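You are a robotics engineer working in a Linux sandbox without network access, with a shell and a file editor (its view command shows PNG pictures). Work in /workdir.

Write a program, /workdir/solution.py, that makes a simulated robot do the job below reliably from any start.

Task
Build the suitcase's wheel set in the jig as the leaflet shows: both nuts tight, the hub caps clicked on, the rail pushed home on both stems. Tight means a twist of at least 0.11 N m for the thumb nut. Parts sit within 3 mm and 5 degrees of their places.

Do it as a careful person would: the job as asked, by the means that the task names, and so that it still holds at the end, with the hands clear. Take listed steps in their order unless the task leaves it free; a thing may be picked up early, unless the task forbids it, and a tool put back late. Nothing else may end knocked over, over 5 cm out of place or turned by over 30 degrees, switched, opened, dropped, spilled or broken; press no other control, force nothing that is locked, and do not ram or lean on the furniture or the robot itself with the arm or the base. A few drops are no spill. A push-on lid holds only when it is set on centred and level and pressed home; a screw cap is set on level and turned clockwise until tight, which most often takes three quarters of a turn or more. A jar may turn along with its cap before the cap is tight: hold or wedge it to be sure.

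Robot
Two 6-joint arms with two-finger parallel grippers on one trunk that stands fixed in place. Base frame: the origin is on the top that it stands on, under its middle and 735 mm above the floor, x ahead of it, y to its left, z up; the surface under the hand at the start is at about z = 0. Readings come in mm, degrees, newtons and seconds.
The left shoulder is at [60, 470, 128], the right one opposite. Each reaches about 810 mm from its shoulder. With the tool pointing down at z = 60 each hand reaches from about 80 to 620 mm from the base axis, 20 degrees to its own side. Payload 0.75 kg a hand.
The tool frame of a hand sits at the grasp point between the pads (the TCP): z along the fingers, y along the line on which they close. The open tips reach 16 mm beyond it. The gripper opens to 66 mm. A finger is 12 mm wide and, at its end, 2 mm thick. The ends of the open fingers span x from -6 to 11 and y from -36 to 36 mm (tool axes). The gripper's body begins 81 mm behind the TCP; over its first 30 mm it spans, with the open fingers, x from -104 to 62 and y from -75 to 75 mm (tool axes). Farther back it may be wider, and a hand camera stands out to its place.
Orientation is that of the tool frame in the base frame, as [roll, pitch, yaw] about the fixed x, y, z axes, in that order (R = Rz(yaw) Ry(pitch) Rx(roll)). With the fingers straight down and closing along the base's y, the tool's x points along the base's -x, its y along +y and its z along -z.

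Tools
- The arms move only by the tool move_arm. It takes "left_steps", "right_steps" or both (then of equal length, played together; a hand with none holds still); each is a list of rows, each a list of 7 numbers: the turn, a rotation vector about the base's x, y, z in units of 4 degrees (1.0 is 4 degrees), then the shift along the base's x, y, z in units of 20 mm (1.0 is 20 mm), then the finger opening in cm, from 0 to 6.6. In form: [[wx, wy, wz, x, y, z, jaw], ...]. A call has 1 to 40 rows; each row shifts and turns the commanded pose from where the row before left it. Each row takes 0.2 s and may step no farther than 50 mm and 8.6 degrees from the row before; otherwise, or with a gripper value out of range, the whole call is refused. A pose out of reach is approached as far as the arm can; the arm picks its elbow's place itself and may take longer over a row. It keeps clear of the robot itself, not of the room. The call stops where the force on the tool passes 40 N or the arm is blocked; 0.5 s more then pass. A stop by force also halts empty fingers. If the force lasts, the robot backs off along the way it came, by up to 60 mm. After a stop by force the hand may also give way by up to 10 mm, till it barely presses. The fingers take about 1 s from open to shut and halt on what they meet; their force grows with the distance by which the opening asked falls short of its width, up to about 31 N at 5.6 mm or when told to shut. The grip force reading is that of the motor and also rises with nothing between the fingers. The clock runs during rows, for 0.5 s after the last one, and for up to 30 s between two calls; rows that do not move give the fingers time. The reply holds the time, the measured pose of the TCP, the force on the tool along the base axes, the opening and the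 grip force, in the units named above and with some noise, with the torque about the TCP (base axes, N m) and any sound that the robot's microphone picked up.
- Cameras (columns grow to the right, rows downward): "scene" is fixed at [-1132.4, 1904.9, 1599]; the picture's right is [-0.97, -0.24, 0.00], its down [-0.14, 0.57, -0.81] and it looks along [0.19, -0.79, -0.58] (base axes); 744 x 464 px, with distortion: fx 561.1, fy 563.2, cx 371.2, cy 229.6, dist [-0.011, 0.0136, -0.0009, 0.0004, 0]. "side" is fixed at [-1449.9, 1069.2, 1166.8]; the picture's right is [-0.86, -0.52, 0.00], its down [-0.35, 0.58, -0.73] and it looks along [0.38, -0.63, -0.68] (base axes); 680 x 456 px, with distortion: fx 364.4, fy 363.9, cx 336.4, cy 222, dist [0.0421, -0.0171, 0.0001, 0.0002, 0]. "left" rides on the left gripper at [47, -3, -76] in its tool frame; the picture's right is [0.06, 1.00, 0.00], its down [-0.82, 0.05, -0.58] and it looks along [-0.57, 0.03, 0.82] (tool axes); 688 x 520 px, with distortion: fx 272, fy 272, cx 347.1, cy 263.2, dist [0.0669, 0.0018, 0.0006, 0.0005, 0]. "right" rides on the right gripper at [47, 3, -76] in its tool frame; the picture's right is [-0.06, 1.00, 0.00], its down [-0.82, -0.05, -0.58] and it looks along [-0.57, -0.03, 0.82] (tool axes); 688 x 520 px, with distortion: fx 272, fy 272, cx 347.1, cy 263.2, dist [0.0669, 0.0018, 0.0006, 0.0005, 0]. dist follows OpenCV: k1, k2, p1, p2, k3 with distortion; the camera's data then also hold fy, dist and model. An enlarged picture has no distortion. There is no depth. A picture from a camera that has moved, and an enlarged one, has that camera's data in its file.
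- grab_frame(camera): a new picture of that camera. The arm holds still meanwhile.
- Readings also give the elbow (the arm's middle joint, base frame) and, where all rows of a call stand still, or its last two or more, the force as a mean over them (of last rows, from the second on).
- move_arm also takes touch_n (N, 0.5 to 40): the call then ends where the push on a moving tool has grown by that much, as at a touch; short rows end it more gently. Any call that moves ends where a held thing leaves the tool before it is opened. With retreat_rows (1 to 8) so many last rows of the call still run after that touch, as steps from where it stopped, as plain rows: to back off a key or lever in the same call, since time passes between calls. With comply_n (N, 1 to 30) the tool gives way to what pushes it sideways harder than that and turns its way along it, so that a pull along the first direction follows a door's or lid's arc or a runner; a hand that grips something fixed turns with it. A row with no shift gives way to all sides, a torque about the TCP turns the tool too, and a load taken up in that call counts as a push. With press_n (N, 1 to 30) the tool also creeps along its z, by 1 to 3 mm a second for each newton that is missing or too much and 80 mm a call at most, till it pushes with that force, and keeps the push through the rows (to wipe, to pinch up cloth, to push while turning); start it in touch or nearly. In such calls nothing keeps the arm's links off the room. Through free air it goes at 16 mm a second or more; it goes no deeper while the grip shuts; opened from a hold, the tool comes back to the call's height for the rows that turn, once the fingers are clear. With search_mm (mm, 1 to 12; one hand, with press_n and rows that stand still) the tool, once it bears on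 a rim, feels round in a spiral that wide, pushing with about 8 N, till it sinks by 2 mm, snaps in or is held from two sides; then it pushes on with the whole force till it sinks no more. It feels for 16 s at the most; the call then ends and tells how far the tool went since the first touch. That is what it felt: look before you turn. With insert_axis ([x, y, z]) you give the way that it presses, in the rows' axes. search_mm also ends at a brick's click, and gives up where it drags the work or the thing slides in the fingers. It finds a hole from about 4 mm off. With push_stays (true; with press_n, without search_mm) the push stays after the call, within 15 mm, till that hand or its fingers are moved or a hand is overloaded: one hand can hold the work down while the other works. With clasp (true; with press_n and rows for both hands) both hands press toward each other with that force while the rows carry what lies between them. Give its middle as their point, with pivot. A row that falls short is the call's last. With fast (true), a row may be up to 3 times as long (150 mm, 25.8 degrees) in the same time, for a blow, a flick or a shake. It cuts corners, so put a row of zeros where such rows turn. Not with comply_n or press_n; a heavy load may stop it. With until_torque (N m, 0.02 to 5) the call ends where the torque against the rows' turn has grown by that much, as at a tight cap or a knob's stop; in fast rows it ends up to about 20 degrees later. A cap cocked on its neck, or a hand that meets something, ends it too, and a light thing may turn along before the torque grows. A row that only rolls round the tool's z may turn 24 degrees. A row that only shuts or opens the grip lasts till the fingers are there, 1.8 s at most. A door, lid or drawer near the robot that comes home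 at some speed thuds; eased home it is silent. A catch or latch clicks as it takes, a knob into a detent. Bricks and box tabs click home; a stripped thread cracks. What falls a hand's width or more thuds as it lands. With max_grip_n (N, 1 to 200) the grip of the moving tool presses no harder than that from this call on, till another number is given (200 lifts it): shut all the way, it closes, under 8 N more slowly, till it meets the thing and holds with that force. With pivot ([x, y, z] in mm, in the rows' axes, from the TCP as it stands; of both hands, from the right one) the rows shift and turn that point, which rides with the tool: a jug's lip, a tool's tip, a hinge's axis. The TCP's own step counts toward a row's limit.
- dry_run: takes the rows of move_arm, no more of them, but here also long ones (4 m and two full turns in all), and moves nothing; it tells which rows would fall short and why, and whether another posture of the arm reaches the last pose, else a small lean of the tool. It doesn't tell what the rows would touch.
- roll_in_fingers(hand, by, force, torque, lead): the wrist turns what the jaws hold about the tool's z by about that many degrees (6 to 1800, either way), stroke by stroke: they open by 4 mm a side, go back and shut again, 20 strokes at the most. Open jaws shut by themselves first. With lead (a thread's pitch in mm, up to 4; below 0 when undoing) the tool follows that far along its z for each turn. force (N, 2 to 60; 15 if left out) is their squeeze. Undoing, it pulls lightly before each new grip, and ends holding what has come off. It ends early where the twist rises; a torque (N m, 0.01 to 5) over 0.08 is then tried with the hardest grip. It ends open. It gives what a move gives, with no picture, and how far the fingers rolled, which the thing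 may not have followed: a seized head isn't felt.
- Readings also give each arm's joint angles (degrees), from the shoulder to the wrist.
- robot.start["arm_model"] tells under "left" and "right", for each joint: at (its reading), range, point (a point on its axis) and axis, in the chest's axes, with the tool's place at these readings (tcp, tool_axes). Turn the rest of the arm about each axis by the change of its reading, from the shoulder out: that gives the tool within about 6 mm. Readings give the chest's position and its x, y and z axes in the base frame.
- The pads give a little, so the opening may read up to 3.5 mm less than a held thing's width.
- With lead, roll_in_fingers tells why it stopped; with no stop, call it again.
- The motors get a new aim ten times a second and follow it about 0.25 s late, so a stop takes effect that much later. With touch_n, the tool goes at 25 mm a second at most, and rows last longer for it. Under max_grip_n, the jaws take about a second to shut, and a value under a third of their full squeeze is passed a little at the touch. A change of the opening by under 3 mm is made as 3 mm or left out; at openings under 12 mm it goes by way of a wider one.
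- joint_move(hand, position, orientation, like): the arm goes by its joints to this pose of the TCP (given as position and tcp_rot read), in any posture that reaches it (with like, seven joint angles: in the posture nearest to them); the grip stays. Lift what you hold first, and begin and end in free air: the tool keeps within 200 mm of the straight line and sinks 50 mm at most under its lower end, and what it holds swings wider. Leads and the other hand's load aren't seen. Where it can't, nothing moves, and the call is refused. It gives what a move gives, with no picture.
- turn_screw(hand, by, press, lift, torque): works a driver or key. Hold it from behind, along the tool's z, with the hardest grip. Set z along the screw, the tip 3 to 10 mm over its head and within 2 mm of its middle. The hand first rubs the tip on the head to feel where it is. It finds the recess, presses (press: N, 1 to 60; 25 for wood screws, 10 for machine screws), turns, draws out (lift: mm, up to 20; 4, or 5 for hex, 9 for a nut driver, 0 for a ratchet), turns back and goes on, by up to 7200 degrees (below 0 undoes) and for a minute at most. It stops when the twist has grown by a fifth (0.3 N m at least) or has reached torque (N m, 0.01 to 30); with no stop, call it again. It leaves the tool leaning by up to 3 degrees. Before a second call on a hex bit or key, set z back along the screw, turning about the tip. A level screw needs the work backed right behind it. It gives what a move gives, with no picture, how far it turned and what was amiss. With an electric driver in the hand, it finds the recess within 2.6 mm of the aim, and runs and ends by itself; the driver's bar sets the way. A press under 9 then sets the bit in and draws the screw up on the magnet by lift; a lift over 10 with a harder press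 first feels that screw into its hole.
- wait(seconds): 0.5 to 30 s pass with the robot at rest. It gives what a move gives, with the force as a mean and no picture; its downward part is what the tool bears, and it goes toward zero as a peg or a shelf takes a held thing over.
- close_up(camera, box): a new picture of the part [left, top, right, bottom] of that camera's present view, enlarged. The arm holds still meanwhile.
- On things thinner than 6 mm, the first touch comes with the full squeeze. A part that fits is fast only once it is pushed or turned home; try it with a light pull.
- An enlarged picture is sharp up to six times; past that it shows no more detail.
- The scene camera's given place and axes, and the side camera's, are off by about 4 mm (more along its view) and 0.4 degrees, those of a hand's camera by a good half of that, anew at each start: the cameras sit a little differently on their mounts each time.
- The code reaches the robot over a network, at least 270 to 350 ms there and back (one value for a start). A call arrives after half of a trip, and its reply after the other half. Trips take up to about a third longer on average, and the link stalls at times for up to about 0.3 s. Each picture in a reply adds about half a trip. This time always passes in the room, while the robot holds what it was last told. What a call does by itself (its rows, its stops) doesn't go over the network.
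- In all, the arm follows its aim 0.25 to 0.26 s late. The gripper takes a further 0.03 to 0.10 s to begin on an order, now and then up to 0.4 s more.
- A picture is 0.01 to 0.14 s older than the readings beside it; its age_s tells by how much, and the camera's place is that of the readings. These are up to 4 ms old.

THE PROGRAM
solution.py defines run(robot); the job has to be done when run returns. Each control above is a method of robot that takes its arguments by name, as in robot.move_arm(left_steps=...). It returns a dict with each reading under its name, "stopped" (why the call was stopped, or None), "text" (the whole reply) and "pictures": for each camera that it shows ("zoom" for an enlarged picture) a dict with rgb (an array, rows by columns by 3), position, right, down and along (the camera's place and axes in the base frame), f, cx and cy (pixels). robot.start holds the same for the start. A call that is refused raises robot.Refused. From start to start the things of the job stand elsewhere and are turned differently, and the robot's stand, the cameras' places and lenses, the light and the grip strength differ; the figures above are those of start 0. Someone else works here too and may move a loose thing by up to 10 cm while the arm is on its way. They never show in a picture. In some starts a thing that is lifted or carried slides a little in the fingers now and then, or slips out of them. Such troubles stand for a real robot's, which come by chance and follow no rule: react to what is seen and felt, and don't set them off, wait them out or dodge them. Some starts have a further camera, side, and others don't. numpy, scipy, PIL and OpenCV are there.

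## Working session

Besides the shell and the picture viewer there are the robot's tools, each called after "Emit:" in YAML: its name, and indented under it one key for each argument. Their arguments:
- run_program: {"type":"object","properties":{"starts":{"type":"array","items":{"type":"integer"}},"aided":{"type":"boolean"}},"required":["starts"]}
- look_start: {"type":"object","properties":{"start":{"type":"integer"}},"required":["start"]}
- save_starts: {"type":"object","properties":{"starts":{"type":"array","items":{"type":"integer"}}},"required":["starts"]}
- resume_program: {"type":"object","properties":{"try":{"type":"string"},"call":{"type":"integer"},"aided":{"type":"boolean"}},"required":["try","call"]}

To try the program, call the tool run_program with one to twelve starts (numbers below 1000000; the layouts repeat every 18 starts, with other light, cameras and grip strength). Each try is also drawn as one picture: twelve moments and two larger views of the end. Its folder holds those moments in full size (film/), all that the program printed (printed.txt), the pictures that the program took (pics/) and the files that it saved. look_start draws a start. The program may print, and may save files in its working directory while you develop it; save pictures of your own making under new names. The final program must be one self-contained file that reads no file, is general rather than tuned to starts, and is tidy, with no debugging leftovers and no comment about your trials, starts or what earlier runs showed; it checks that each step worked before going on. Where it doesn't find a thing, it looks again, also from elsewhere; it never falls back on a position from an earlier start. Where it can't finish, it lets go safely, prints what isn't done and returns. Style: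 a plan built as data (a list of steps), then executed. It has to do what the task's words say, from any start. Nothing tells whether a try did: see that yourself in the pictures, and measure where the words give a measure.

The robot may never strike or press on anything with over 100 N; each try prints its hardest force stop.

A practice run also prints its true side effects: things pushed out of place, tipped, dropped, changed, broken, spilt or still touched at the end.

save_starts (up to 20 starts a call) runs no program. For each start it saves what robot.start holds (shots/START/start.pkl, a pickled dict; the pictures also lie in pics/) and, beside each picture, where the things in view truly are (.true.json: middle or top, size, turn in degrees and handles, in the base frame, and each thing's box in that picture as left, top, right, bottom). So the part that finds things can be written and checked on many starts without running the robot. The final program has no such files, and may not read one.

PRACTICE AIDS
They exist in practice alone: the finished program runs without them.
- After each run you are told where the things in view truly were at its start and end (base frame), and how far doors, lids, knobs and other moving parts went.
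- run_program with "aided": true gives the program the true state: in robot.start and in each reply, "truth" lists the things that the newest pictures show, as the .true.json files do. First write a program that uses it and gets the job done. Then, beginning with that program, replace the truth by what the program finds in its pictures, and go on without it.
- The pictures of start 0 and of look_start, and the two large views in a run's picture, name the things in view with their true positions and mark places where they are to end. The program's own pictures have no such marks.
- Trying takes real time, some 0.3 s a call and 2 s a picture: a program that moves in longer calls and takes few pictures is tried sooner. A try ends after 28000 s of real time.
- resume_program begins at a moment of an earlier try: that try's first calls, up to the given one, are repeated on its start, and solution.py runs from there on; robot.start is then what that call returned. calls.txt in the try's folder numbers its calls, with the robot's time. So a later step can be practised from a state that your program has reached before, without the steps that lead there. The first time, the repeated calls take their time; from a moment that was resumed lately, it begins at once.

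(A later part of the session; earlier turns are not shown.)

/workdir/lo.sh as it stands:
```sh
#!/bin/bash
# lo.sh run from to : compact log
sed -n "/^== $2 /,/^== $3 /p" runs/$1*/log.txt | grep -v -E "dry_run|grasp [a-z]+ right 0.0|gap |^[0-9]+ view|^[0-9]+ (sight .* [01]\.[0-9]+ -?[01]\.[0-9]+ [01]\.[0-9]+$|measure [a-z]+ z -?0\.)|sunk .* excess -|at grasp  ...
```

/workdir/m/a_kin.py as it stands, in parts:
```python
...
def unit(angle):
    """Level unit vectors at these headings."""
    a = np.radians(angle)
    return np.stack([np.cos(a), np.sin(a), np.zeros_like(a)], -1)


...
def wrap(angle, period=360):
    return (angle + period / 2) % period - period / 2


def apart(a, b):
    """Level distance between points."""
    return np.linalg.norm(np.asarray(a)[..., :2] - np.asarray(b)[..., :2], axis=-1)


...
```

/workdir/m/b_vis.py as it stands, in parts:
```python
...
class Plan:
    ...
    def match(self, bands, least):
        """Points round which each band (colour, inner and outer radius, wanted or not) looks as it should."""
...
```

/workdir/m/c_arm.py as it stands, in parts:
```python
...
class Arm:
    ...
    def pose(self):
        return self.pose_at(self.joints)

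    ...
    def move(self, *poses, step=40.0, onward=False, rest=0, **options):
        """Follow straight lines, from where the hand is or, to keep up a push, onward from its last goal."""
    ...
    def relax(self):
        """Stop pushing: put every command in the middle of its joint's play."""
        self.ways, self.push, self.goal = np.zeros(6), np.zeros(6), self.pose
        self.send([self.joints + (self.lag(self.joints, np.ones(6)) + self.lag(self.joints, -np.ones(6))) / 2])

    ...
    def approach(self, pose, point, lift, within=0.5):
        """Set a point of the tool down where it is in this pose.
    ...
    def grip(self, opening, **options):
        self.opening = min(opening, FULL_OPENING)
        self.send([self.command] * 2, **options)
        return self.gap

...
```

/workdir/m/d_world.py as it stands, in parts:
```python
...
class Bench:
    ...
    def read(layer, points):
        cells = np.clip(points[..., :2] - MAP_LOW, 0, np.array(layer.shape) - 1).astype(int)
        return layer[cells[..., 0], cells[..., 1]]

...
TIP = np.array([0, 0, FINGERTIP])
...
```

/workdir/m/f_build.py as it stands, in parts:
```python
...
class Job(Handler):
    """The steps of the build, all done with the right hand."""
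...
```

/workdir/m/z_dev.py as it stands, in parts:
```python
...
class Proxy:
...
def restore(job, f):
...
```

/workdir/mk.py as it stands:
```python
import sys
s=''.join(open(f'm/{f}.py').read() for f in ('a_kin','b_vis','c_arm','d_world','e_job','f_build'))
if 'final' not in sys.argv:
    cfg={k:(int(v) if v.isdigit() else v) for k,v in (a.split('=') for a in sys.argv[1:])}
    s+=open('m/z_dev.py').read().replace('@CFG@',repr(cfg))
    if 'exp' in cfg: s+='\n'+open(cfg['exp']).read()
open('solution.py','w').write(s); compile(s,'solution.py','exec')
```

Emit:
resume_program:
  try: "035_start31"
  call: 331
  aided: true

```text
start 31: the program ran to its end; ended at 596 s after 4 calls; force stops 0; side effects: none; picture: runs/036_start31/film.png
truly, at the start (base frame, mm): wheel axle middle [321.0, -410.0, 31.0], turned -94.0 degrees; wheel bearing middle [487.0, -179.0, 7.0], turned -33.0 degrees; suitcase wheel middle [225.0, 101.0, 6.0], turned 15.0 degrees; suitcase wheel middle [205.0, -9.0, 6.0], turned 106.0 degrees; castor leg middle [386.0, 6.0, 7.0], turned -90.0 degrees; wheel washer middle [382.0, -386.0, 20.0], turned -91.0 degrees; wheel axle middle [112.0, -176.0, 31.0], turned -12.0 degrees; wheel bearing middle [501.0, -378.0, 7.0], turned 32.0 degrees; suitcase wheel middle [480.0, 80.0, 6.0], turned 47.0 degrees; wheel bearing middle [291.0, -17.0, 7.0], turned 56.0 degrees; suitcase wheel middle [476.0, -97.0, 6.0], turned 152.0 degrees; castor leg middle [584.0, 103.0, 7.0], turned 38.0 degrees; wheel washer middle [381.0, -448.0, 20.0], turned -91.0 degrees; castor rail middle [222.0, -167.0, 22.0], turned -86.0 degrees; thumb nut middle [124.0, -238.0, 5.0], turned 14.0 degrees; hub cap middle [454.0, -518.0, 6.0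], turned -155.0 degrees
truly, at the end (base frame, mm): wheel axle middle [375.0, -244.0, 43.0], turned -90.0 degrees; wheel bearing middle [487.0, -179.0, 7.0], turned -33.0 degrees; suitcase wheel middle [225.0, 101.0, 6.0], turned 15.0 degrees; wheel bearing middle [374.0, -244.0, 27.0], turned 60.0 degrees; suitcase wheel middle [375.0, -244.0, 26.0], turned 32.0 degrees; castor leg middle [386.0, 6.0, 7.0], turned -90.0 degrees; wheel washer middle [382.0, -386.0, 20.0], turned -91.0 degrees; wheel axle middle [375.0, -94.0, 43.0], turned -90.0 degrees; wheel bearing middle [374.0, -94.0, 27.0], turned 18.0 degrees; suitcase wheel middle [480.0, 80.0, 6.0], turned 47.0 degrees; suitcase wheel middle [374.0, -94.0, 26.0], turned 110.0 degrees; castor leg middle [584.0, 103.0, 7.0], turned 38.0 degrees; wheel washer middle [381.0, -448.0, 20.0], turned -91.0 degrees; castor rail middle [222.0, -167.0, 22.0], turned -86.0 degrees; thumb nut middle [124.0, -238.0, 5.0], turned 14.0 degrees; hub cap middle [454.0, -518.0, 6.0], turned -155.0 degrees
592.0 50.8
593.5 64.1 0.0 [380.74 -88.82  40.8    0.06  -0.09  -0.35]
risen 595.8 gap 64.1 0.1 [378.77 -90.81 104.26   0.26  -0.25  -0.05] [-1.3, -0.9, -4.9] [(' axle', [375.0, -94.0, 43.0], 0), ('aring', [374.0, -94.0, 27.0], 0), ('wheel', [374.0, -94.0, 26.0], 0)]
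```

```bash
cd /workdir && cat > x/rel.py <<'EOF'
def run(robot):
    r = robot.start; print(r['text'][:900])
    T = robot.grab_frame(camera='right').get('truth'); T = T.get('things', T) if isinstance(T, dict) else T
    print([(t['name'][-5:], t['centre'], t['tilt']) for t in T if 'centre' in t and apart(t['centre'], (400, -90)) < 100 and 'tilt' in t])
    robot.grab_frame(camera='scene')
EOF
python mk.py exp=x/rel.py
```

```text
(no output)
```

Emit:
resume_program:
  try: "035_start31"
  call: 333
  aided: true

```text
start 31: the program ran to its end; ended at 595 s after 2 calls; force stops 0; side effects: none; picture: runs/037_start31/film.png
truly, at the start (base frame, mm): wheel axle middle [321.0, -410.0, 31.0], turned -94.0 degrees; wheel bearing middle [487.0, -179.0, 7.0], turned -33.0 degrees; suitcase wheel middle [225.0, 101.0, 6.0], turned 15.0 degrees; suitcase wheel middle [205.0, -9.0, 6.0], turned 106.0 degrees; castor leg middle [386.0, 6.0, 7.0], turned -90.0 degrees; wheel washer middle [382.0, -386.0, 20.0], turned -91.0 degrees; wheel axle middle [112.0, -176.0, 31.0], turned -12.0 degrees; wheel bearing middle [501.0, -378.0, 7.0], turned 32.0 degrees; suitcase wheel middle [480.0, 80.0, 6.0], turned 47.0 degrees; wheel bearing middle [291.0, -17.0, 7.0], turned 56.0 degrees; suitcase wheel middle [476.0, -97.0, 6.0], turned 152.0 degrees; castor leg middle [584.0, 103.0, 7.0], turned 38.0 degrees; wheel washer middle [381.0, -448.0, 20.0], turned -91.0 degrees; castor rail middle [222.0, -167.0, 22.0], turned -86.0 degrees; thumb nut middle [124.0, -238.0, 5.0], turned 14.0 degrees; hub cap middle [454.0, -518.0, 6.0], turned -155.0 degrees
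truly, at the end (base frame, mm): wheel bearing middle [487.0, -179.0, 7.0], turned -33.0 degrees; suitcase wheel middle [225.0, 101.0, 6.0], turned 15.0 degrees; suitcase wheel middle [375.0, -244.0, 26.0], turned 32.0 degrees; castor leg middle [386.0, 6.0, 7.0], turned -90.0 degrees; wheel washer middle [382.0, -386.0, 20.0], turned -91.0 degrees; wheel axle middle [487.0, -86.0, 27.0], turned -77.0 degrees; wheel bearing middle [479.0, -84.0, 16.0], turned 158.0 degrees; suitcase wheel middle [480.0, 80.0, 6.0], turned 47.0 degrees; wheel bearing middle [291.0, -17.0, 7.0], turned 56.0 degrees; suitcase wheel middle [480.0, -84.0, 16.0], turned 68.0 degrees; castor leg middle [584.0, 103.0, 7.0], turned 38.0 degrees; wheel washer middle [381.0, -448.0, 20.0], turned -91.0 degrees; castor rail middle [222.0, -167.0, 22.0], turned -86.0 degrees; thumb nut middle [124.0, -238.0, 5.0], turned 14.0 degrees; hub cap middle [454.0, -518.0, 6.0], turned -155.0 degrees; thumb nut middle [215.0, -427.0, 5.0], turned 143.0 degrees
t: 593.4
left_position: [274.0, 378.6, 307.2]
left_tcp_rot: [-178.2, 0.8, 156.0]
left_contact_force: [0.0, -1.1, 0.2]
left_mean force: [0.08, 0.05, -0.01]
left_wrist_torque: [0.02, -0.02, 0.0]
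left_finger_gap: 65.9
left_finger_force: 0.1
left_joint angles: [21.6, -22.4, 0.0, 97.2, 1.9, 104.5, -2.0]
left_elbow: [5.0, 492.1, 428.1]
right_position: [379.9, -96.4, 37.7]
right_tcp_rot: [-174.7, 3.5, -176.3]
right_contact_force: [3.2, 2.9, -1.5]
right_mean force: [2.87, 2.9, -0.89]
right_wrist_torque: [0.04, 0.07, -0.02]
right_finger_gap: 64.1
right_finger_force: 0.1
right_joint angles: [51.9, 34.0, 0.0, 77.0, -6.4, 70.8, 50.6]
right_elbow: [194.1, -299.1, 343.0]
right joints allow a turn about the tool's z of: [120.0, -220.0]
chest position: [-0.1, 0.2, 128.1]
chest axes: [[1.0, 0.0, 0.0], [0.0, 1.0, 0.0], [0.0, 0.0, 1.0]]
[('r leg', [386.0, 6.0, 7.0], 0), (' axle', [487.0, -86.0, 27.0], 146), ('aring', [479.0, -84.0, 16.0], 151), ('wheel', [480.0, -84.0, 16.0], 153)]
```

```bash
cd /workdir && cat > x/rel.py <<'EOF'
def run(robot):
    r = robot.start; print(r['right_finger_gap'], r['right_finger_force'], r['right_contact_force'], r['right_position'])
    def show():
        T = robot.close_up(camera='right', box=[150, 120, 550, 422]).get('truth'); T = T.get('things', T) if isinstance(T, dict) else T
        print([t for t in T if 'centre' in t and apart(t['centre'], (400, -90)) < 95 and t['name'].split()[-1] in ('axle', 'bearing', 'wheel')])
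    r = robot.move_arm(right_steps=[[0, 0, 0, 0, 0, 0, 6.4]] * 2); print(r['t'], r['right_finger_gap'], r['right_position'])
    show()
EOF
python mk.py exp=x/rel.py
```

```text
(no output)
```

Emit:
resume_program:
  try: "035_start31"
  call: 332
  aided: true

```text
start 31: the program ran to its end; ended at 594 s after 2 calls; force stops 0; side effects: none; picture: runs/038_start31/film.png
truly, at the start (base frame, mm): wheel axle middle [321.0, -410.0, 31.0], turned -94.0 degrees; wheel bearing middle [487.0, -179.0, 7.0], turned -33.0 degrees; suitcase wheel middle [225.0, 101.0, 6.0], turned 15.0 degrees; suitcase wheel middle [205.0, -9.0, 6.0], turned 106.0 degrees; castor leg middle [386.0, 6.0, 7.0], turned -90.0 degrees; wheel washer middle [382.0, -386.0, 20.0], turned -91.0 degrees; wheel axle middle [112.0, -176.0, 31.0], turned -12.0 degrees; wheel bearing middle [501.0, -378.0, 7.0], turned 32.0 degrees; suitcase wheel middle [480.0, 80.0, 6.0], turned 47.0 degrees; wheel bearing middle [291.0, -17.0, 7.0], turned 56.0 degrees; suitcase wheel middle [476.0, -97.0, 6.0], turned 152.0 degrees; castor leg middle [584.0, 103.0, 7.0], turned 38.0 degrees; wheel washer middle [381.0, -448.0, 20.0], turned -91.0 degrees; castor rail middle [222.0, -167.0, 22.0], turned -86.0 degrees; thumb nut middle [124.0, -238.0, 5.0], turned 14.0 degrees; hub cap middle [454.0, -518.0, 6.0], turned -155.0 degrees
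truly, at the end (base frame, mm): wheel bearing middle [487.0, -179.0, 7.0], turned -33.0 degrees; suitcase wheel middle [225.0, 101.0, 6.0], turned 15.0 degrees; suitcase wheel middle [375.0, -244.0, 26.0], turned 32.0 degrees; castor leg middle [386.0, 6.0, 7.0], turned -90.0 degrees; wheel washer middle [382.0, -386.0, 20.0], turned -91.0 degrees; wheel axle middle [375.0, -94.0, 43.0], turned -90.0 degrees; wheel bearing middle [376.0, -95.0, 27.0], turned 28.0 degrees; suitcase wheel middle [480.0, 80.0, 6.0], turned 47.0 degrees; wheel bearing middle [291.0, -17.0, 7.0], turned 56.0 degrees; suitcase wheel middle [375.0, -94.0, 26.0], turned 119.0 degrees; castor leg middle [584.0, 103.0, 7.0], turned 38.0 degrees; wheel washer middle [381.0, -448.0, 20.0], turned -91.0 degrees; castor rail middle [222.0, -167.0, 22.0], turned -86.0 degrees; thumb nut middle [124.0, -238.0, 5.0], turned 14.0 degrees; hub cap middle [454.0, -518.0, 6.0], turned -155.0 degrees; thumb nut middle [215.0, -427.0, 5.0], turned 143.0 degrees
50.8 25.1 [2.8, 2.3, -2.1] [379.8, -96.0, 37.5]
593.4 64.1 [379.8, -96.1, 37.7]
[{'name': 'wheel axle', 'centre': [375.0, -94.0, 43.0], 'size': [27.0, 26.0, 62.0], 'yaw': -90.0, 'tilt': 0, 'foot_top_z': [12.0, 74.0]}, {'name': 'wheel bearing', 'centre': [376.0, -95.0, 27.0], 'size': [22.0, 22.0, 13.0], 'yaw': 28.0, 'tilt': 0, 'foot_top_z': [20.0, 33.0]}, {'name': 'suitcase wheel', 'centre': [375.0, -94.0, 26.0], 'size': [52.0, 52.0, 12.0], 'yaw': 119.0, 'tilt': 0, 'foot_top_z': [20.0, 32.0]}]
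```

```bash
cd /workdir && cat > x/rel.py <<'EOF'
def run(robot):
    robot = Proxy(robot); job = robot.job = Job(robot)
    restore(job, '/workdir/runs/035_start31/state6.pkl.gz'); robot.n = 332
    arm = job.arm; arm.read(robot._r.start)
    row = [l.split() for l in open('/workdir/runs/035_start31/moves.txt') if l.startswith('right 332 ')][0]
    arm.sent = np.array(row[14:20], float); arm.command = arm.sent.copy(); arm.opening = 0; arm.ways = np.zeros(6)
    home = arm.pose.copy(); home[4:] = 0; print('station', job.stations[1], home)
    def truth():
        T = robot._r.close_up(camera='right', box=[200, 160, 500, 387]).get('truth'); T = T.get('things', T) if isinstance(T, dict) else T
        d = {t['name'].split()[-1]: t for t in T if 'centre' in t and apart(t['centre'], (375, -94)) < 40 and t['name'].split()[-1] in ('axle', 'bearing', 'wheel')}
        return d, ' '.join(f"{k[0]}{[round(x) for x in np.array(t['centre']) - [375, -94, 0]]}y{t['yaw']:.0f}t{t['tilt']}".replace(' ', '') for k, t in sorted(d.items()))
    for i in range(24):
        a = truth()[1]; arm.grip(64); d, b = truth(); c = truth()[1]
        print(i, ('high', 'low', 'soft')[i % 3], a, '>', b, '>', c if c != b else '=')
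        if 'axle' not in d or d['axle']['tilt'] > 6: break
        arm.move(home - [0, 0, 2, 0, 0, 0], step=5); arm.grip(0, max_grip_n=200)
        arm.move(home + [0, 0, 12, 0, 0, 0], step=5)
        k = (i + 1) % 3
        arm.move(home + [0, 0, -4 if k == 1 else 0, 0, 0, 0], step=5); arm.relax()
        if k == 2: arm.grip(0, max_grip_n=4)
EOF
python mk.py exp=x/rel.py; grep -h -A2 "sunk 7.00" runs/035_start*/log.txt | grep "measure wheel" | awk '{print $6,$7,$8}' | tr -d '([' | tr '\n' ';'
```

```text
-0.56 0.2 0.;-0.57 0.12 0.; 0.17 -0.57;-0.03 0.67 0.;-0.54 2.8 0.;0.07 0.22 0.;-0.17 0.25 0.;0.83 0.45 0.;-0.3 0.75 0.; 1.57 -0.04;0.77 0.09 0.;-1.65 0.47 0.;-0.14 -0.24 0.; 0.2 -0.99;-1.6 0.79 0.;-1.21 0.01 0.;1.67 0.97 0.;-1.12 0.07 0.;0.4 0.23 0.;-0.01 0.79 0.;-0.15 0.24 0.;0.62 1.18 0.; 0.06 -0.39; 0.06 -1.56;0.29 0.96 0.;-0.02 0.98 0.;
```

Emit:
resume_program:
  try: "035_start31"
  call: 332
  aided: true

```text
start 31: the program ran to its end; ended at 595 s after 4 calls; force stops 0; side effects: none; picture: runs/039_start31/film.png
truly, at the start (base frame, mm): wheel axle middle [321.0, -410.0, 31.0], turned -94.0 degrees; wheel bearing middle [487.0, -179.0, 7.0], turned -33.0 degrees; suitcase wheel middle [225.0, 101.0, 6.0], turned 15.0 degrees; suitcase wheel middle [205.0, -9.0, 6.0], turned 106.0 degrees; castor leg middle [386.0, 6.0, 7.0], turned -90.0 degrees; wheel washer middle [382.0, -386.0, 20.0], turned -91.0 degrees; wheel axle middle [112.0, -176.0, 31.0], turned -12.0 degrees; wheel bearing middle [501.0, -378.0, 7.0], turned 32.0 degrees; suitcase wheel middle [480.0, 80.0, 6.0], turned 47.0 degrees; wheel bearing middle [291.0, -17.0, 7.0], turned 56.0 degrees; suitcase wheel middle [476.0, -97.0, 6.0], turned 152.0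 degrees; castor leg middle [584.0, 103.0, 7.0], turned 38.0 degrees; wheel washer middle [381.0, -448.0, 20.0], turned -91.0 degrees; castor rail middle [222.0, -167.0, 22.0], turned -86.0 degrees; thumb nut middle [124.0, -238.0, 5.0], turned 14.0 degrees; hub cap middle [454.0, -518.0, 6.0], turned -155.0 degrees
truly, at the end (base frame, mm): wheel bearing middle [487.0, -179.0, 7.0], turned -33.0 degrees; suitcase wheel middle [225.0, 101.0, 6.0], turned 15.0 degrees; suitcase wheel middle [375.0, -244.0, 26.0], turned 32.0 degrees; castor leg middle [386.0, 6.0, 7.0], turned -90.0 degrees; wheel washer middle [382.0, -386.0, 20.0], turned -91.0 degrees; wheel axle middle [437.0, -86.0, 26.0], turned -79.0 degrees; suitcase wheel middle [480.0, 80.0, 6.0], turned 47.0 degrees; wheel bearing middle [291.0, -17.0, 7.0], turned 56.0 degrees; suitcase wheel middle [431.0, -87.0, 36.0], turned 87.0 degrees; castor leg middle [584.0, 103.0, 7.0], turned 38.0 degrees; wheel washer middle [381.0, -448.0, 20.0], turned -91.0 degrees; castor rail middle [222.0, -167.0, 22.0], turned -86.0 degrees; thumb nut middle [124.0, -238.0, 5.0], turned 14.0 degrees; hub cap middle [454.0, -518.0, 6.0], turned -155.0 degrees; thumb nut middle [215.0, -427.0, 5.0], turned 143.0 degrees; hub cap middle [489.0, -459.0, 6.0], turned -96.0 degrees
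station [382.56 -88.82   0.  ] [381.3  -88.11  41.28   0.08   0.     0.  ]
0 high a[-1,0,43]y-90t0 b[-1,0,28]y19t0 w[-1,0,28]y110t0 >  > =
```

```bash
cd /workdir && cat > x/rel.py <<'EOF'
def run(robot):
    def truth():
        T = robot.close_up(camera='right', box=[200, 160, 500, 387]).get('truth'); T = T.get('things', T) if isinstance(T, dict) else T
        d = {t['name'].split()[-1]: t for t in T if 'centre' in t and apart(t['centre'], (375, -94)) < 40 and t['name'].split()[-1] in ('axle', 'bearing', 'wheel')}
        return ' '.join(f"{k[0]}{[round(x) for x in np.array(t['centre']) - [375, -94, 0]]}y{t['yaw']:.0f}t{t['tilt']}z{t['foot_top_z']}".replace(' ', '') for k, t in sorted(d.items()))
    def show(w, r): print(w, r['right_finger_gap'], r['right_finger_force'], r['right_position'], r['right_contact_force'], truth())
    show('start', robot.start)
    for n in (15, 8, 4, 2, 1):
        show(n, robot.move_arm(right_steps=[[0, 0, 0, 0, 0, 0, 0]] * 2, max_grip_n=n))
    for o in (5.3, 5.7, 6.4):
        show(o, robot.move_arm(right_steps=[[0, 0, 0, 0, 0, 0, o]] * 2))
EOF
python mk.py exp=x/rel.py
```

```text
(no output)
```

Emit:
resume_program:
  try: "035_start31"
  call: 332
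  aided: true

```text
start 31: the program ran to its end; ended at 608 s after 17 calls; force stops 0; side effects: none; picture: runs/040_start31/film.png
truly, at the start (base frame, mm): wheel axle middle [321.0, -410.0, 31.0], turned -94.0 degrees; wheel bearing middle [487.0, -179.0, 7.0], turned -33.0 degrees; suitcase wheel middle [225.0, 101.0, 6.0], turned 15.0 degrees; suitcase wheel middle [205.0, -9.0, 6.0], turned 106.0 degrees; castor leg middle [386.0, 6.0, 7.0], turned -90.0 degrees; wheel washer middle [382.0, -386.0, 20.0], turned -91.0 degrees; wheel axle middle [112.0, -176.0, 31.0], turned -12.0 degrees; wheel bearing middle [501.0, -378.0, 7.0], turned 32.0 degrees; suitcase wheel middle [480.0, 80.0, 6.0], turned 47.0 degrees; wheel bearing middle [291.0, -17.0, 7.0], turned 56.0 degrees; suitcase wheel middle [476.0, -97.0, 6.0], turned 152.0 degrees; castor leg middle [584.0, 103.0, 7.0], turned 38.0 degrees; wheel washer middle [381.0, -448.0, 20.0], turned -91.0 degrees; castor rail middle [222.0, -167.0, 22.0], turned -86.0 degrees; thumb nut middle [124.0, -238.0, 5.0], turned 14.0 degrees; hub cap middle [454.0, -518.0, 6.0], turned -155.0 degrees
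truly, at the end (base frame, mm): wheel bearing middle [487.0, -179.0, 7.0], turned -33.0 degrees; suitcase wheel middle [225.0, 101.0, 6.0], turned 15.0 degrees; suitcase wheel middle [375.0, -244.0, 26.0], turned 32.0 degrees; castor leg middle [386.0, 6.0, 7.0], turned -90.0 degrees; wheel washer middle [382.0, -386.0, 20.0], turned -91.0 degrees; wheel axle middle [375.0, -94.0, 43.0], turned -90.0 degrees; wheel bearing middle [375.0, -95.0, 27.0], turned 20.0 degrees; suitcase wheel middle [480.0, 80.0, 6.0], turned 47.0 degrees; wheel bearing middle [291.0, -17.0, 7.0], turned 56.0 degrees; suitcase wheel middle [374.0, -94.0, 26.0], turned 111.0 degrees; castor leg middle [584.0, 103.0, 7.0], turned 38.0 degrees; wheel washer middle [381.0, -448.0, 20.0], turned -91.0 degrees; castor rail middle [222.0, -167.0, 22.0], turned -86.0 degrees; thumb nut middle [124.0, -238.0, 5.0], turned 14.0 degrees; hub cap middle [454.0, -518.0, 6.0], turned -155.0 degrees; thumb nut middle [215.0, -427.0, 5.0], turned 143.0 degrees
start 50.8 25.1 [379.8, -96.0, 37.5] [2.8, 2.3, -2.1] a[-1,0,43]y-90t0z[12.0,74.0] b[-1,0,28]y19t0z[22.0,35.0] w[-1,0,28]y110t0z[21.0,34.0]
15 51.1 15.8 [379.8, -96.2, 37.7] [3.9, 4.3, -0.6] a[-1,0,43]y-90t0z[12.0,74.0] b[-1,0,28]y19t0z[22.0,35.0] w[-1,0,28]y110t0z[21.0,34.0]
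8 51.5 8.5 [379.8, -96.2, 37.8] [2.4, 3.2, -0.6] a[-1,0,43]y-90t1z[12.0,74.0] b[-1,0,28]y19t0z[22.0,35.0] w[-1,0,28]y110t0z[22.0,34.0]
4 51.5 5.5 [379.8, -96.0, 37.3] [6.6, 7.0, 0.7] a[-1,0,43]y-90t1z[12.0,75.0] b[-1,0,28]y19t0z[21.0,34.0] w[-1,0,27]y110t0z[21.0,33.0]
2 51.8 3.1 [379.2, -96.6, 37.4] [-1.8, -1.7, -2.5] a[-1,-1,44]y-90t3z[12.0,75.0] b[-1,-1,28]y19t2z[21.0,35.0] w[-2,0,27]y111t2z[20.0,35.0]
1 51.8 3.4 [379.1, -96.7, 37.9] [-2.2, -1.7, -1.7] a[-2,-1,44]y-90t4z[12.0,76.0] b[-1,-1,28]y19t2z[21.0,35.0] w[-2,0,28]y111t2z[21.0,35.0]
5.3 51.8 0.5 [378.9, -96.8, 37.7] [-2.2, -1.9, -2.9] a[0,0,43]y-90t0z[12.0,74.0] b[0,-1,27]y20t0z[20.0,33.0] w[-1,0,26]y111t0z[20.0,32.0]
5.7 56.9 0.2 [379.2, -96.3, 37.9] [4.9, 6.5, -0.1] a[0,0,43]y-90t0z[12.0,74.0] b[0,-1,27]y20t0z[20.0,33.0] w[-1,0,26]y111t0z[20.0,32.0]
6.4 64.1 0.0 [378.5, -95.9, 37.9] [2.9, 3.6, -0.2] a[0,0,43]y-90t0z[12.0,74.0] b[0,-1,27]y20t0z[20.0,33.0] w[-1,0,26]y111t0z[20.0,32.0]
```

```bash
cd /workdir && cat > x/rel.py <<'EOF'
def run(robot):
    robot = Proxy(robot); job = robot.job = Job(robot)
    restore(job, '/workdir/runs/035_start31/state6.pkl.gz'); robot.n = 332
    arm = job.arm; arm.read(robot._r.start)
    row = [l.split() for l in open('/workdir/runs/035_start31/moves.txt') if l.startswith('right 332 ')][0]
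    arm.sent = np.array(row[14:20], float); arm.command = arm.sent.copy(); arm.opening = 0; arm.ways = np.zeros(6)
    home = arm.pose.copy(); home[4:] = 0; home[:2] = job.stations[1, :2]; rng = np.random.default_rng(1)
    def truth():
        T = robot._r.close_up(camera='right', box=[200, 160, 500, 387]).get('truth'); T = T.get('things', T) if isinstance(T, dict) else T
        return {t['name'].split()[-1]: t for t in T if 'centre' in t and apart(t['centre'], (375, -94)) < 40 and t['name'].split()[-1] in ('axle', 'bearing', 'wheel')}
    def gentle():
        arm.grip(0, max_grip_n=8); arm.grip(0, max_grip_n=2); arm.grip(64, max_grip_n=200)
    def soft():
        arm.grip(0, max_grip_n=4); arm.grip(64, max_grip_n=200)
    quick = lambda: arm.grip(64)
    for name, release, dz, n in (('gentle', gentle, 0, 12), ('soft', soft, 0, 10), ('quick low', quick, -3, 10), ('quick', quick, 0, 14)):
        out = []
        for i in range(n):
            a = truth(); release(); b = truth()
            if 'axle' not in b or b['axle']['tilt'] > 6: print(name, *out, 'THROWN', arm.pose - home); return
            out.append(f"{wrap(b['wheel']['yaw'] - a['wheel']['yaw']):.0f}/t{a['axle']['tilt']}/z{a['wheel']['centre'][2] - 26:.0f}")
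            arm.move(home - [0, 0, 2, 0, 0, 0], step=5); arm.grip(0)
            arm.move(home + [0, 0, 12, 0, 0, 0], step=5)
            arm.move(home + [*rng.uniform(-1.8, 1.8, 2), dz - 1, 0, 0, 0], step=5); arm.relax()
        print(name, *out)
EOF
python mk.py exp=x/rel.py
```

```text
(no output)
```

Emit:
resume_program:
  try: "035_start31"
  call: 332
  aided: true

```text
start 31: the program ran to its end; ended at 664 s after 55 calls; force stops 0; side effects: none; picture: runs/041_start31/film.png
truly, at the start (base frame, mm): wheel axle middle [321.0, -410.0, 31.0], turned -94.0 degrees; wheel bearing middle [487.0, -179.0, 7.0], turned -33.0 degrees; suitcase wheel middle [225.0, 101.0, 6.0], turned 15.0 degrees; suitcase wheel middle [205.0, -9.0, 6.0], turned 106.0 degrees; castor leg middle [386.0, 6.0, 7.0], turned -90.0 degrees; wheel washer middle [382.0, -386.0, 20.0], turned -91.0 degrees; wheel axle middle [112.0, -176.0, 31.0], turned -12.0 degrees; wheel bearing middle [501.0, -378.0, 7.0], turned 32.0 degrees; suitcase wheel middle [480.0, 80.0, 6.0], turned 47.0 degrees; wheel bearing middle [291.0, -17.0, 7.0], turned 56.0 degrees; suitcase wheel middle [476.0, -97.0, 6.0], turned 152.0 degrees; castor leg middle [584.0, 103.0, 7.0], turned 38.0 degrees; wheel washer middle [381.0, -448.0, 20.0], turned -91.0 degrees; castor rail middle [222.0, -167.0, 22.0], turned -86.0 degrees; thumb nut middle [124.0, -238.0, 5.0], turned 14.0 degrees; hub cap middle [454.0, -518.0, 6.0], turned -155.0 degrees
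truly, at the end (base frame, mm): wheel bearing middle [487.0, -179.0, 7.0], turned -33.0 degrees; suitcase wheel middle [225.0, 101.0, 6.0], turned 15.0 degrees; wheel bearing middle [374.0, -244.0, 27.0], turned 60.0 degrees; suitcase wheel middle [375.0, -244.0, 26.0], turned 32.0 degrees; castor leg middle [386.0, 6.0, 7.0], turned -90.0 degrees; wheel washer middle [382.0, -386.0, 20.0], turned -91.0 degrees; wheel axle middle [378.0, -88.0, 46.0], turned -87.0 degrees; wheel bearing middle [376.0, -93.0, 31.0], turned 16.0 degrees; suitcase wheel middle [480.0, 80.0, 6.0], turned 47.0 degrees; wheel bearing middle [291.0, -17.0, 7.0], turned 56.0 degrees; suitcase wheel middle [375.0, -93.0, 31.0], turned 110.0 degrees; castor leg middle [584.0, 103.0, 7.0], turned 38.0 degrees; wheel washer middle [381.0, -448.0, 20.0], turned -91.0 degrees; castor rail middle [222.0, -167.0, 22.0], turned -86.0 degrees; thumb nut middle [124.0, -238.0, 5.0], turned 14.0 degrees; hub cap middle [454.0, -518.0, 6.0], turned -155.0 degrees
gentle 0/t0/z2 0/t0/z1 0/t0/z0 -2/t2/z5 -1/t3/z5 THROWN [-2.5  -4.35  4.57  0.21  0.14 -0.2 ]
```

```bash
cd /workdir && python - <<'EOF'
s=open('x/rel.py').read()
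s=s[:s.index("    for name, release, dz, n in")]+'''    gentle()
    for name, release, d, dz, n in (('gentle far', gentle, 3, 2, 10), ('quick centred', quick, 0, 2, 10), ('soft far', soft, 3, 2, 8), ('quick far low', quick, 3, 0, 10), ('quick far', quick, 3, 2, 14)):
        out = []
        for i in range(n):
            arm.move(home + [0, 0, 6, 0, 0, 0], step=5); arm.approach(home - [0, 0, 1.5, 0, 0, 0], TIP, 4); arm.grip(0)
            arm.move(arm.pose + [*(d * unit(180 + 137 * i))[:2], dz, 0, 0, 0], step=5); arm.relax()
            a = truth(); release(); b = truth()
            if 'axle' not in b or b['axle']['tilt'] > 6: print(name, *out, 'THROWN', a, b); return
            out.append(f"{wrap(b['wheel']['yaw'] - a['wheel']['yaw']):.0f}/t{a['axle']['tilt']}/z{a['wheel']['centre'][2] - 26:.0f}")
        print(name, *out)
'''
open('x/rel.py','w').write(s)
EOF
python mk.py exp=x/rel.py
```

```text
(no output)
```

Emit:
resume_program:
  try: "035_start31"
  call: 332
  aided: true

```text
start 31: the program ran to its end; ended at 1367 s after 594 calls; force stops 0; side effects: none; picture: runs/042_start31/film.png
truly, at the start (base frame, mm): wheel axle middle [321.0, -410.0, 31.0], turned -94.0 degrees; wheel bearing middle [487.0, -179.0, 7.0], turned -33.0 degrees; suitcase wheel middle [225.0, 101.0, 6.0], turned 15.0 degrees; suitcase wheel middle [205.0, -9.0, 6.0], turned 106.0 degrees; castor leg middle [386.0, 6.0, 7.0], turned -90.0 degrees; wheel washer middle [382.0, -386.0, 20.0], turned -91.0 degrees; wheel axle middle [112.0, -176.0, 31.0], turned -12.0 degrees; wheel bearing middle [501.0, -378.0, 7.0], turned 32.0 degrees; suitcase wheel middle [480.0, 80.0, 6.0], turned 47.0 degrees; wheel bearing middle [291.0, -17.0, 7.0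], turned 56.0 degrees; suitcase wheel middle [476.0, -97.0, 6.0], turned 152.0 degrees; castor leg middle [584.0, 103.0, 7.0], turned 38.0 degrees; wheel washer middle [381.0, -448.0, 20.0], turned -91.0 degrees; castor rail middle [222.0, -167.0, 22.0], turned -86.0 degrees; thumb nut middle [124.0, -238.0, 5.0], turned 14.0 degrees; hub cap middle [454.0, -518.0, 6.0], turned -155.0 degrees
truly, at the end (base frame, mm): wheel bearing middle [487.0, -179.0, 7.0], turned -33.0 degrees; suitcase wheel middle [225.0, 101.0, 6.0], turned 15.0 degrees; suitcase wheel middle [375.0, -244.0, 26.0], turned 32.0 degrees; castor leg middle [386.0, 6.0, 7.0], turned -90.0 degrees; wheel washer middle [382.0, -386.0, 20.0], turned -91.0 degrees; wheel axle middle [375.0, -94.0, 43.0], turned -90.0 degrees; wheel bearing middle [376.0, -94.0, 27.0], turned 36.0 degrees; suitcase wheel middle [480.0, 80.0, 6.0], turned 47.0 degrees; wheel bearing middle [291.0, -17.0, 7.0], turned 56.0 degrees; suitcase wheel middle [375.0, -94.0, 26.0], turned 128.0 degrees; castor leg middle [584.0, 103.0, 7.0], turned 38.0 degrees; wheel washer middle [381.0, -448.0, 20.0], turned -91.0 degrees; castor rail middle [222.0, -167.0, 22.0], turned -86.0 degrees; thumb nut middle [124.0, -238.0, 5.0], turned 14.0 degrees; hub cap middle [454.0, -518.0, 6.0], turned -155.0 degrees; thumb nut middle [215.0, -427.0, 5.0], turned 143.0 degrees
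gentle far -3/t5/z4 0/t2/z1 0/t0/z0 1/t5/z2 1/t1/z1 0/t0/z0 0/t4/z2 -1/t0/z0 0/t5/z2 0/t2/z1
quick centred 0/t0/z0 1/t2/z2 0/t3/z1 0/t0/z1 0/t0/z1 0/t0/z1 0/t0/z0 0/t0/z1 0/t0/z1 0/t0/z1
soft far 0/t2/z1 0/t2/z1 0/t0/z1 0/t5/z2 1/t1/z2 0/t0/z0 0/t5/z2 0/t1/z0
quick far low 0/t0/z0 0/t0/z0 0/t0/z0 0/t1/z0 0/t0/z0 0/t0/z0 0/t0/z0 0/t1/z0 0/t0/z0 0/t0/z0
quick far 1/t2/z1 -1/t1/z2 0/t0/z1 -1/t0/z1 0/t0/z0 0/t0/z0 0/t0/z1 0/t0/z0 0/t0/z2 0/t0/z0 0/t0/z1 0/t0/z0 0/t0/z1 3/t1/z0
```

```bash
cd /workdir && cp x/rel.py x/rel_cycles.py && cat > x/rel.py <<'EOF'
def run(robot):
    def shots(n):
        ims = [robot.close_up(camera='right', box=[255, 170, 440, 310])['pictures']['zoom']['rgb'].astype(np.float32) for _ in range(n)]
        red = [((i[..., 0] > 1.8 * i[..., 1]) & (i[..., 0] > 80)) for i in ims]
        print('red', *[np.round(ndimage.center_of_mass(r), 1) for r in red], 'diff', [round(float(abs(cv2.GaussianBlur(a - ims[0], (0, 0), 1.5)).mean()), 2) for a in ims[1:]])
    shots(6)
    for _ in range(4):
        r = robot.wait(seconds=0.5); print(r['right_position'], r['right_contact_force'], r['right_wrist_torque'], r['right_finger_gap'], r['right_finger_force'])
    r = robot.move_arm(right_steps=[[0, 0, 0, 0, 0, 0, 6.4]] * 2); print(r['t'], r['right_finger_gap'], r['right_position'])
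    shots(4)
EOF
python mk.py exp=x/rel.py
```

```text
(no output)
```

Emit:
resume_program:
  try: "035_start31"
  call: 332
  aided: true

```text
start 31: the program ran to its end; ended at 604 s after 15 calls; force stops 0; side effects: none; picture: runs/043_start31/film.png
truly, at the start (base frame, mm): wheel axle middle [321.0, -410.0, 31.0], turned -94.0 degrees; wheel bearing middle [487.0, -179.0, 7.0], turned -33.0 degrees; suitcase wheel middle [225.0, 101.0, 6.0], turned 15.0 degrees; suitcase wheel middle [205.0, -9.0, 6.0], turned 106.0 degrees; castor leg middle [386.0, 6.0, 7.0], turned -90.0 degrees; wheel washer middle [382.0, -386.0, 20.0], turned -91.0 degrees; wheel axle middle [112.0, -176.0, 31.0], turned -12.0 degrees; wheel bearing middle [501.0, -378.0, 7.0], turned 32.0 degrees; suitcase wheel middle [480.0, 80.0, 6.0], turned 47.0 degrees; wheel bearing middle [291.0, -17.0, 7.0], turned 56.0 degrees; suitcase wheel middle [476.0, -97.0, 6.0], turned 152.0 degrees; castor leg middle [584.0, 103.0, 7.0], turned 38.0 degrees; wheel washer middle [381.0, -448.0, 20.0], turned -91.0 degrees; castor rail middle [222.0, -167.0, 22.0], turned -86.0 degrees; thumb nut middle [124.0, -238.0, 5.0], turned 14.0 degrees; hub cap middle [454.0, -518.0, 6.0], turned -155.0 degrees
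truly, at the end (base frame, mm): wheel bearing middle [487.0, -179.0, 7.0], turned -33.0 degrees; suitcase wheel middle [225.0, 101.0, 6.0], turned 15.0 degrees; suitcase wheel middle [375.0, -244.0, 26.0], turned 32.0 degrees; castor leg middle [386.0, 6.0, 7.0], turned -90.0 degrees; wheel washer middle [382.0, -386.0, 20.0], turned -91.0 degrees; wheel axle middle [375.0, -94.0, 43.0], turned -90.0 degrees; wheel bearing middle [375.0, -94.0, 27.0], turned 18.0 degrees; suitcase wheel middle [480.0, 80.0, 6.0], turned 47.0 degrees; wheel bearing middle [291.0, -17.0, 7.0], turned 56.0 degrees; suitcase wheel middle [375.0, -93.0, 26.0], turned 110.0 degrees; castor leg middle [584.0, 103.0, 7.0], turned 38.0 degrees; wheel washer middle [381.0, -448.0, 20.0], turned -91.0 degrees; castor rail middle [222.0, -167.0, 22.0], turned -86.0 degrees; thumb nut middle [124.0, -238.0, 5.0], turned 14.0 degrees; hub cap middle [454.0, -518.0, 6.0], turned -155.0 degrees; thumb nut middle [215.0, -427.0, 5.0], turned 143.0 degrees
red [230.7 362.4] [230.7 362.4] [230.3 362.3] [230.2 362.2] [230.  362.5] [230.  362.5] diff [6.19, 1.56, 4.8, 2.6, 2.8]
[379.7, -96.4, 38.1] [-0.2, 0.1, -2.2] [0.14, -0.13, 0.08] 50.8 25.4
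[379.7, -96.3, 38.3] [-0.4, -0.4, -1.3] [0.17, -0.14, 0.04] 50.8 25.1
[379.7, -96.3, 38.4] [0.4, -1.2, -2.2] [0.16, -0.16, 0.05] 50.8 25.0
[379.7, -96.3, 38.5] [-0.8, 0.3, -2.3] [0.13, -0.11, 0.05] 50.8 24.9
602.0 64.1 [379.9, -95.9, 37.7]
red [228.3 363. ] [229.4 363.9] [230.1 364.2] [230.4 364.8] diff [5.72, 5.94, 7.77]
```

```bash
cd /workdir && sed -n '/^== 2/,$p' runs/035_start43/log.txt | grep -v "every row" | cut -c1-330 | head -24; echo; ./lo.sh 035_start33 5 9 160 | head -24; grep -h " pride " runs/035_start*/log.txt | awk '{for(i=1;i<=NF;i++) if($i ~ /\]$/) {gsub(/\]/,"",$i); v=($i==""?$(i-1):$i); if (v<3) printf "%s/%s ", v, $(i+1)}}'
```

```text
== 2 axle 2 in its pocket (call 124, t 260, cpu 48)
125 grasp axle right 0.00 [69.11 0. 0. ]
139 sight axle [ 193.22 -495.32 0. ] 228.40 0.38 0.98
  #140 dry_run: right hand would fall short: row 11, 12 (row 11: the arm would meet the robot's body; short by 21.0 mm and 0.0 degrees; no clear posture reaches the last pose from here)
  #141 dry_run: right hand would fall short: row 11, 12 (row 11: the arm would meet the robot's body; short by 7.0 mm and 0.0 degrees; no clear posture reaches the last pose from here; it does with the tool turned by [3.0, 14.0, -3.0] degrees about the base axes)
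  #142 dry_run: right hand would fall short: row 11, 12 (row 11: the arm would meet the robot's body; short by 9.0 mm and 0.0 degrees; no clear posture reaches the last pose from here)
  #143 dry_run: right hand would fall short: row 11, 12 (row 11: the arm would meet the robot's body; short by 16.0 mm and 0.0 degrees; no clear posture reaches the last pose from here)
  #144 dry_run: right hand would fall short: row 12 (row 12: the arm would meet the robot's body; short by 16.0 mm and 0.0 degrees; no clear posture reaches the last pose from here; it does with the tool turned by [-8.0, 13.0, 0.0] degrees about the base axes)
  #145 dry_run: right hand would fall short: row 11, 12 (row 11: the arm would meet the robot's body; short by 19.0 mm and 0.0 degrees; no clear posture reaches the last pose from here)
  #146 dry_run: right hand would fall short: row 12 (row 12: the arm would meet the robot's body; short by 4.0 mm and 0.0 degrees; no clear posture reaches the last pose from here; it does with the tool turned by [-13.0, 7.0, 3.0] degrees about the base axes)
  #147 dry_run: right hand would fall short: row 12 (row 12: the arm would meet the robot's body; short by 6.0 mm and 0.0 degrees; no clear posture reaches the last pose from here; it does with the tool turned by [-8.0, 13.0, -1.0] degrees about the base axes)
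  #148 dry_run: right hand would fall short: row 12 (row 12: the arm would meet the robot's body; short by 21.0 mm and 0.0 degrees; no clear posture reaches the last pose from here; it does with the tool turned by [0.0, 14.0, -5.0] degrees about the base axes)
149 grasp axle right 4.32 [ 19.24 34. 199.24]
159 sight axle [ 192.57 -495.48 0. ] 0.68 0.63 0.83
166 at grasp [ 0.07 0.23 -0.41 -0.21 0.06 -0.13]
167 gap 6.40 [-0.24 0.23 -0.81 -0.21 0.02 -0.03]
    truth axle[193,-497,31]z[0.0,62.0]t0
168 measure axle z -0.00 ([0.46 0.72 0. ] 0.00 0.13 0.44 1.40)
168 set down (324.00 -464.00 0.00) -3.32 [ 319.34 -461.35 24.5 156.3 -13.65 -31.1 ]
  #172 move_arm: right hand out of reach, approached as far as the arm can: row 4 (row 4: the arm would meet the robot's body; short by 11.0 mm and 0.0 degrees)
172 SETBACK the right arm stopped short: out of reach
173 set down (324.00 -452.00 0.00) -3.67 [ 319.22 -449.57 24.5 158.9 -12.23 -31.68]
  #177 move_arm: right hand out of reach, approached as far as the arm can: row 3 (row 3: the arm would meet the robot's body; short by 4.0 mm and 0.0 degrees)
177 SETBACK the right arm stopped short: out of reach

== 5 lower bearing 2 (call 270, t 507, cpu 49)
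  TILTED 286 bearing[286,6,34]z[26.0,42.0]t8
286 measure bearing z 32.03 ([-0.52 -0.69] 0.00 -0.39 0.52 28.66)
289 engaged [0.47 0.74 1.83]
290 dipped [0.81 1.94 1.75]
291 stirred [1.21 2.34 0.54]
294 borne [ 1.28 2.35 -0.66]
  TILTED 298 bearing[285,10,32]z[23.0,40.0]t7
298 measure bearing z 29.57 ([ 0.27 -0.02] 0.00 -0.39 0.52 30.17)
303 engaged [0.72 1.78 1.94]
304 dipped [-0.31 1.71 -0.78]
305 stirred [-0.32 2.28 -1.38]
308 borne [-0.32 2.28 -1.68]
  TILTED 312 bearing[285,10,33]z[25.0,41.0]t7
312 measure bearing z 29.78 ([ 0.09 -0.01] 0.00 -0.45 0.60 31.24)
318 engaged [ 0.42 -0.08 -0.19]
319 dipped [-0.04 0.24 -1.59]
320 stirred [-0.17 0.37 -1.8 ]
323 borne [-0.07 0.57 -1.9 ]
327 measure bearing z 31.58 ([0.26 0.02] 0.00 -0.45 0.65 30.38)
334 engaged [ 0.17 -0.37 0.35]
335 dipped [-0.6 -1.87 -2.28]
337 sunk 7.00 excess 1.24 off [-0.15 0.01 0. 0.13 -0.08] [-1. -3. 16.]
    truth wheel[285,8,6]z[0.0,12.0]t0 bearing[285,9,12]z[5.0,20.0]t5
-1.16/-0.69 -0.97/-0.71 -0.38/-0.73 -0.82/-0.77 -0.81/-0.41 -0.97/-0.68 -0.74/-0.70 -0.5/-0.71 -0.21/-0.71 -0.23/-0.71 0.77/-0.68 -1.3/-0.77 1.15/-0.75 -0.11/-0.73 0.61/-0.73 -0.8/-0.76 -0.84/-0.78 -1.19/-0.69 1.34/-0.67 1.28/-0.69 1.33/-0.66 1.28/-0.67 1.3/-0.67 1.3/-0.66 1.29/-0.67 1.28/-0.65 1.3/-0.68 1.32/-0.66 1.32/-0.67 1.27/-0.68 1.31/-0.67 1.31/-0.65 1.3/-0.66 1.24/-0.68 1.26/-0.69 1.28/-0.68 1.27/-0.70 1.27/-0.66 1.28/-0.69 1.34/-0.64 1.26/-0.67 1.25/-0.68 1.27/-0.69 1.31/-0.66 1.28/-0.68 1.26/-0.67 1.26/-0.68 -0.73/-0.70 -0.96/-0.72 -0.71/-0.74 0.63/-0.71 -0.48/-0.77 -0.72/-0.76 -0.34/-0.75 0.04/-0.76 
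```

```bash
cd /workdir && grep -h " jig " runs/035_start43/log.txt | cut -c1-600; for r in runs/035_start*; do echo -n "${r: -2}: "; grep -h " jig " $r/log.txt | grep -o -E "\((axle|wheel|bearing|leg|washer|nut|cap|rail) " | sort | uniq -c | awk '{printf "%s%s ", $2,$1}'; grep -E "^[0-9]+ sight" $r/log.txt | awk '{m=$(NF-2); if (m>8) printf "| %s %s moved %s ", $1,$3,m}'; echo; done; cat > t4.py <<'EOF'
import re,glob,collections,numpy as np
D=collections.defaultdict(list)
for f in sorted(glob.glob('runs/03[35]_start*/log.txt')):
    L=open(f).read().split('\n'); first=None
    for i,l in enumerate(L):
        m=re.match(r'(\d+) measure (\w+) z (\S+) \(\[(.*?)\] (\S+) (\S+) (\S+) (\S+)\)',l)
        if re.match(r'\d+ gap',l): first='next'
        if re.match(r'\d+ (sunk|set down|SETBACK|stroke)',l): first=None
        if m and first:
            g,s=float(m[6]),float(m[7]); off=np.array(m[4].split(),float)[:2]
            if first=='next': first=(g,s)
            else: D[m[2]].append((g-first[0],s-first[1],s,np.hypot(*off),f[5:8]+'_'+f[14:16],m[1]))
for k,v in D.items():
    a=np.array([x[:4] for x in v]); print(k,len(v),'dg',np.percentile(a[:,0],[5,50,95]).round(2),'ds',np.percentile(a[:,1],[5,50,95]).round(2),'s',np.percentile(a[:,2],[5,50]).round(2))
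    print('   ',*[f'{x[4]}#{x[5]}:{x[0]:.2f}/{x[1]:.2f}/{x[3]:.1f}' for x in v if abs(x[0]-np.median(a[:,0]))>0.27 or x[1]-np.median(a[:,1])<-0.25][:14])
EOF
python t4.py
```

```text
86 jig [ 336.34 -173.66 18. ] -0.20 ((axle 242.00 -443.00) (axle 135.00 -275.00) (nut 135.00 -274.00) (nut 275.00 -356.00) (cap 102.00 -170.00) (bearing 330.00 -333.00) (rail 214.00 -133.00) (wheel 116.00 -38.00) (washer 493.00 -369.00) (cap 509.00 -443.00) (washer 493.00 -308.00) (bearing 467.00 -243.00) (wheel 249.00 15.00) (bearing 255.00 79.00) (leg 400.00 6.00) (wheel 178.00 103.00) (wheel 272.00 156.00) (leg 434.00 170.00) (bearing 560.00 125.00) (castor 377.00 -243.00) (castor 377.00 -93.00))
23: (axle2 (bearing4 (cap2 (leg2 (nut2 (rail1 (washer2 (wheel4 
24: (axle2 (bearing4 (cap2 (leg2 (nut2 (rail1 (washer2 (wheel4 | 1035 rail moved 8.27 
27: (axle2 (bearing4 (cap2 (leg2 (nut2 (rail1 (washer2 (wheel4 
29: (axle2 (bearing4 (cap2 (leg2 (nut2 (rail1 (washer2 (wheel4 
30: (axle2 (bearing4 (cap2 (leg2 (nut2 (rail1 (washer2 (wheel4 | 97 axle moved 360.64 | 930 rail moved 9.80 
31: (axle2 (bearing4 (cap2 (leg2 (nut2 (rail1 (washer2 (wheel4 
32: (axle2 (bearing4 (cap2 (leg2 (nut2 (rail1 (washer2 (wheel4 | 275 bearing moved 57.92 | 292 bearing moved 21.38 
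33: (axle2 (bearing4 (cap2 (leg2 (nut2 (rail1 (washer2 (wheel4 
37: (axle2 (bearing4 (cap2 (leg2 (nut2 (rail1 (washer2 (wheel4 | 95 axle moved 124.46 
39: (axle2 (bearing4 (cap2 (leg2 (nut2 (rail1 (washer2 (wheel4 | 1010 rail moved 38.49 | 1013 rail moved 24.94 
43: (axle2 (bearing4 (cap2 (leg2 (nut2 (rail1 (washer2 (wheel4 | 139 axle moved 228.40 
axle 53 dg [-0.27 -0.1   0.02] ds [-0.16 -0.06  0.06] s [0.4  0.44]
   
bearing 70 dg [-0.32 -0.02  0.02] ds [-0.2   0.    0.03] s [0.8 1. ]
    035_33#210:-0.35/0.00/1.0 035_33#286:-0.32/-0.48/0.9 035_33#298:-0.32/-0.48/0.3 035_33#312:-0.38/-0.40/0.1 035_33#327:-0.38/-0.35/0.3
wheel 56 dg [-0.24 -0.06  0.03] ds [0.   0.   0.02] s [0.93 1.  ]
    033_26#550:-0.47/-0.27/0.1
leg 59 dg [-0.51 -0.22  0.26] ds [-0.25 -0.02  0.21] s [0.44 0.56]
    033_19#387:0.07/-0.02/0.5 033_19#570:0.10/0.00/0.1 033_20#446:0.10/-0.07/0.5 033_23#361:-0.50/-0.08/2.5 033_23#503:-0.51/0.00/2.5 033_23#547:-0.49/-0.02/3.2 033_23#557:-0.55/-0.02/2.9 033_23#565:-0.53/-0.08/3.2 033_23#573:-0.66/-0.04/2.3 033_23#638:0.11/-0.15/2.6 033_24#497:0.10/-0.05/0.9 033_26#449:0.17/-0.27/2.1 033_26#458:0.25/-0.25/0.2 033_26#469:0.44/-0.25/0.2
washer 24 dg [-0.35  0.    0.08] ds [-0.25 -0.11  0.04] s [0.46 0.57]
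    033_27#679:-0.47/0.27/0.5 035_30#655:-0.36/-0.09/0.8
nut 27 dg [-0.33 -0.03  0.06] ds [-0.3  -0.13 -0.01] s [0.56 0.75]
    033_23#929:-0.34/-0.07/2.5 033_23#941:-0.32/-0.23/2.8 033_23#950:-0.49/-0.13/2.6
cap 19 dg [-0.35  0.02  0.21] ds [-0.1  -0.02  0.17] s [0.52 0.54]
    033_26#976:-0.36/0.17/0.9 035_24#1000:-0.35/0.15/0.7
```

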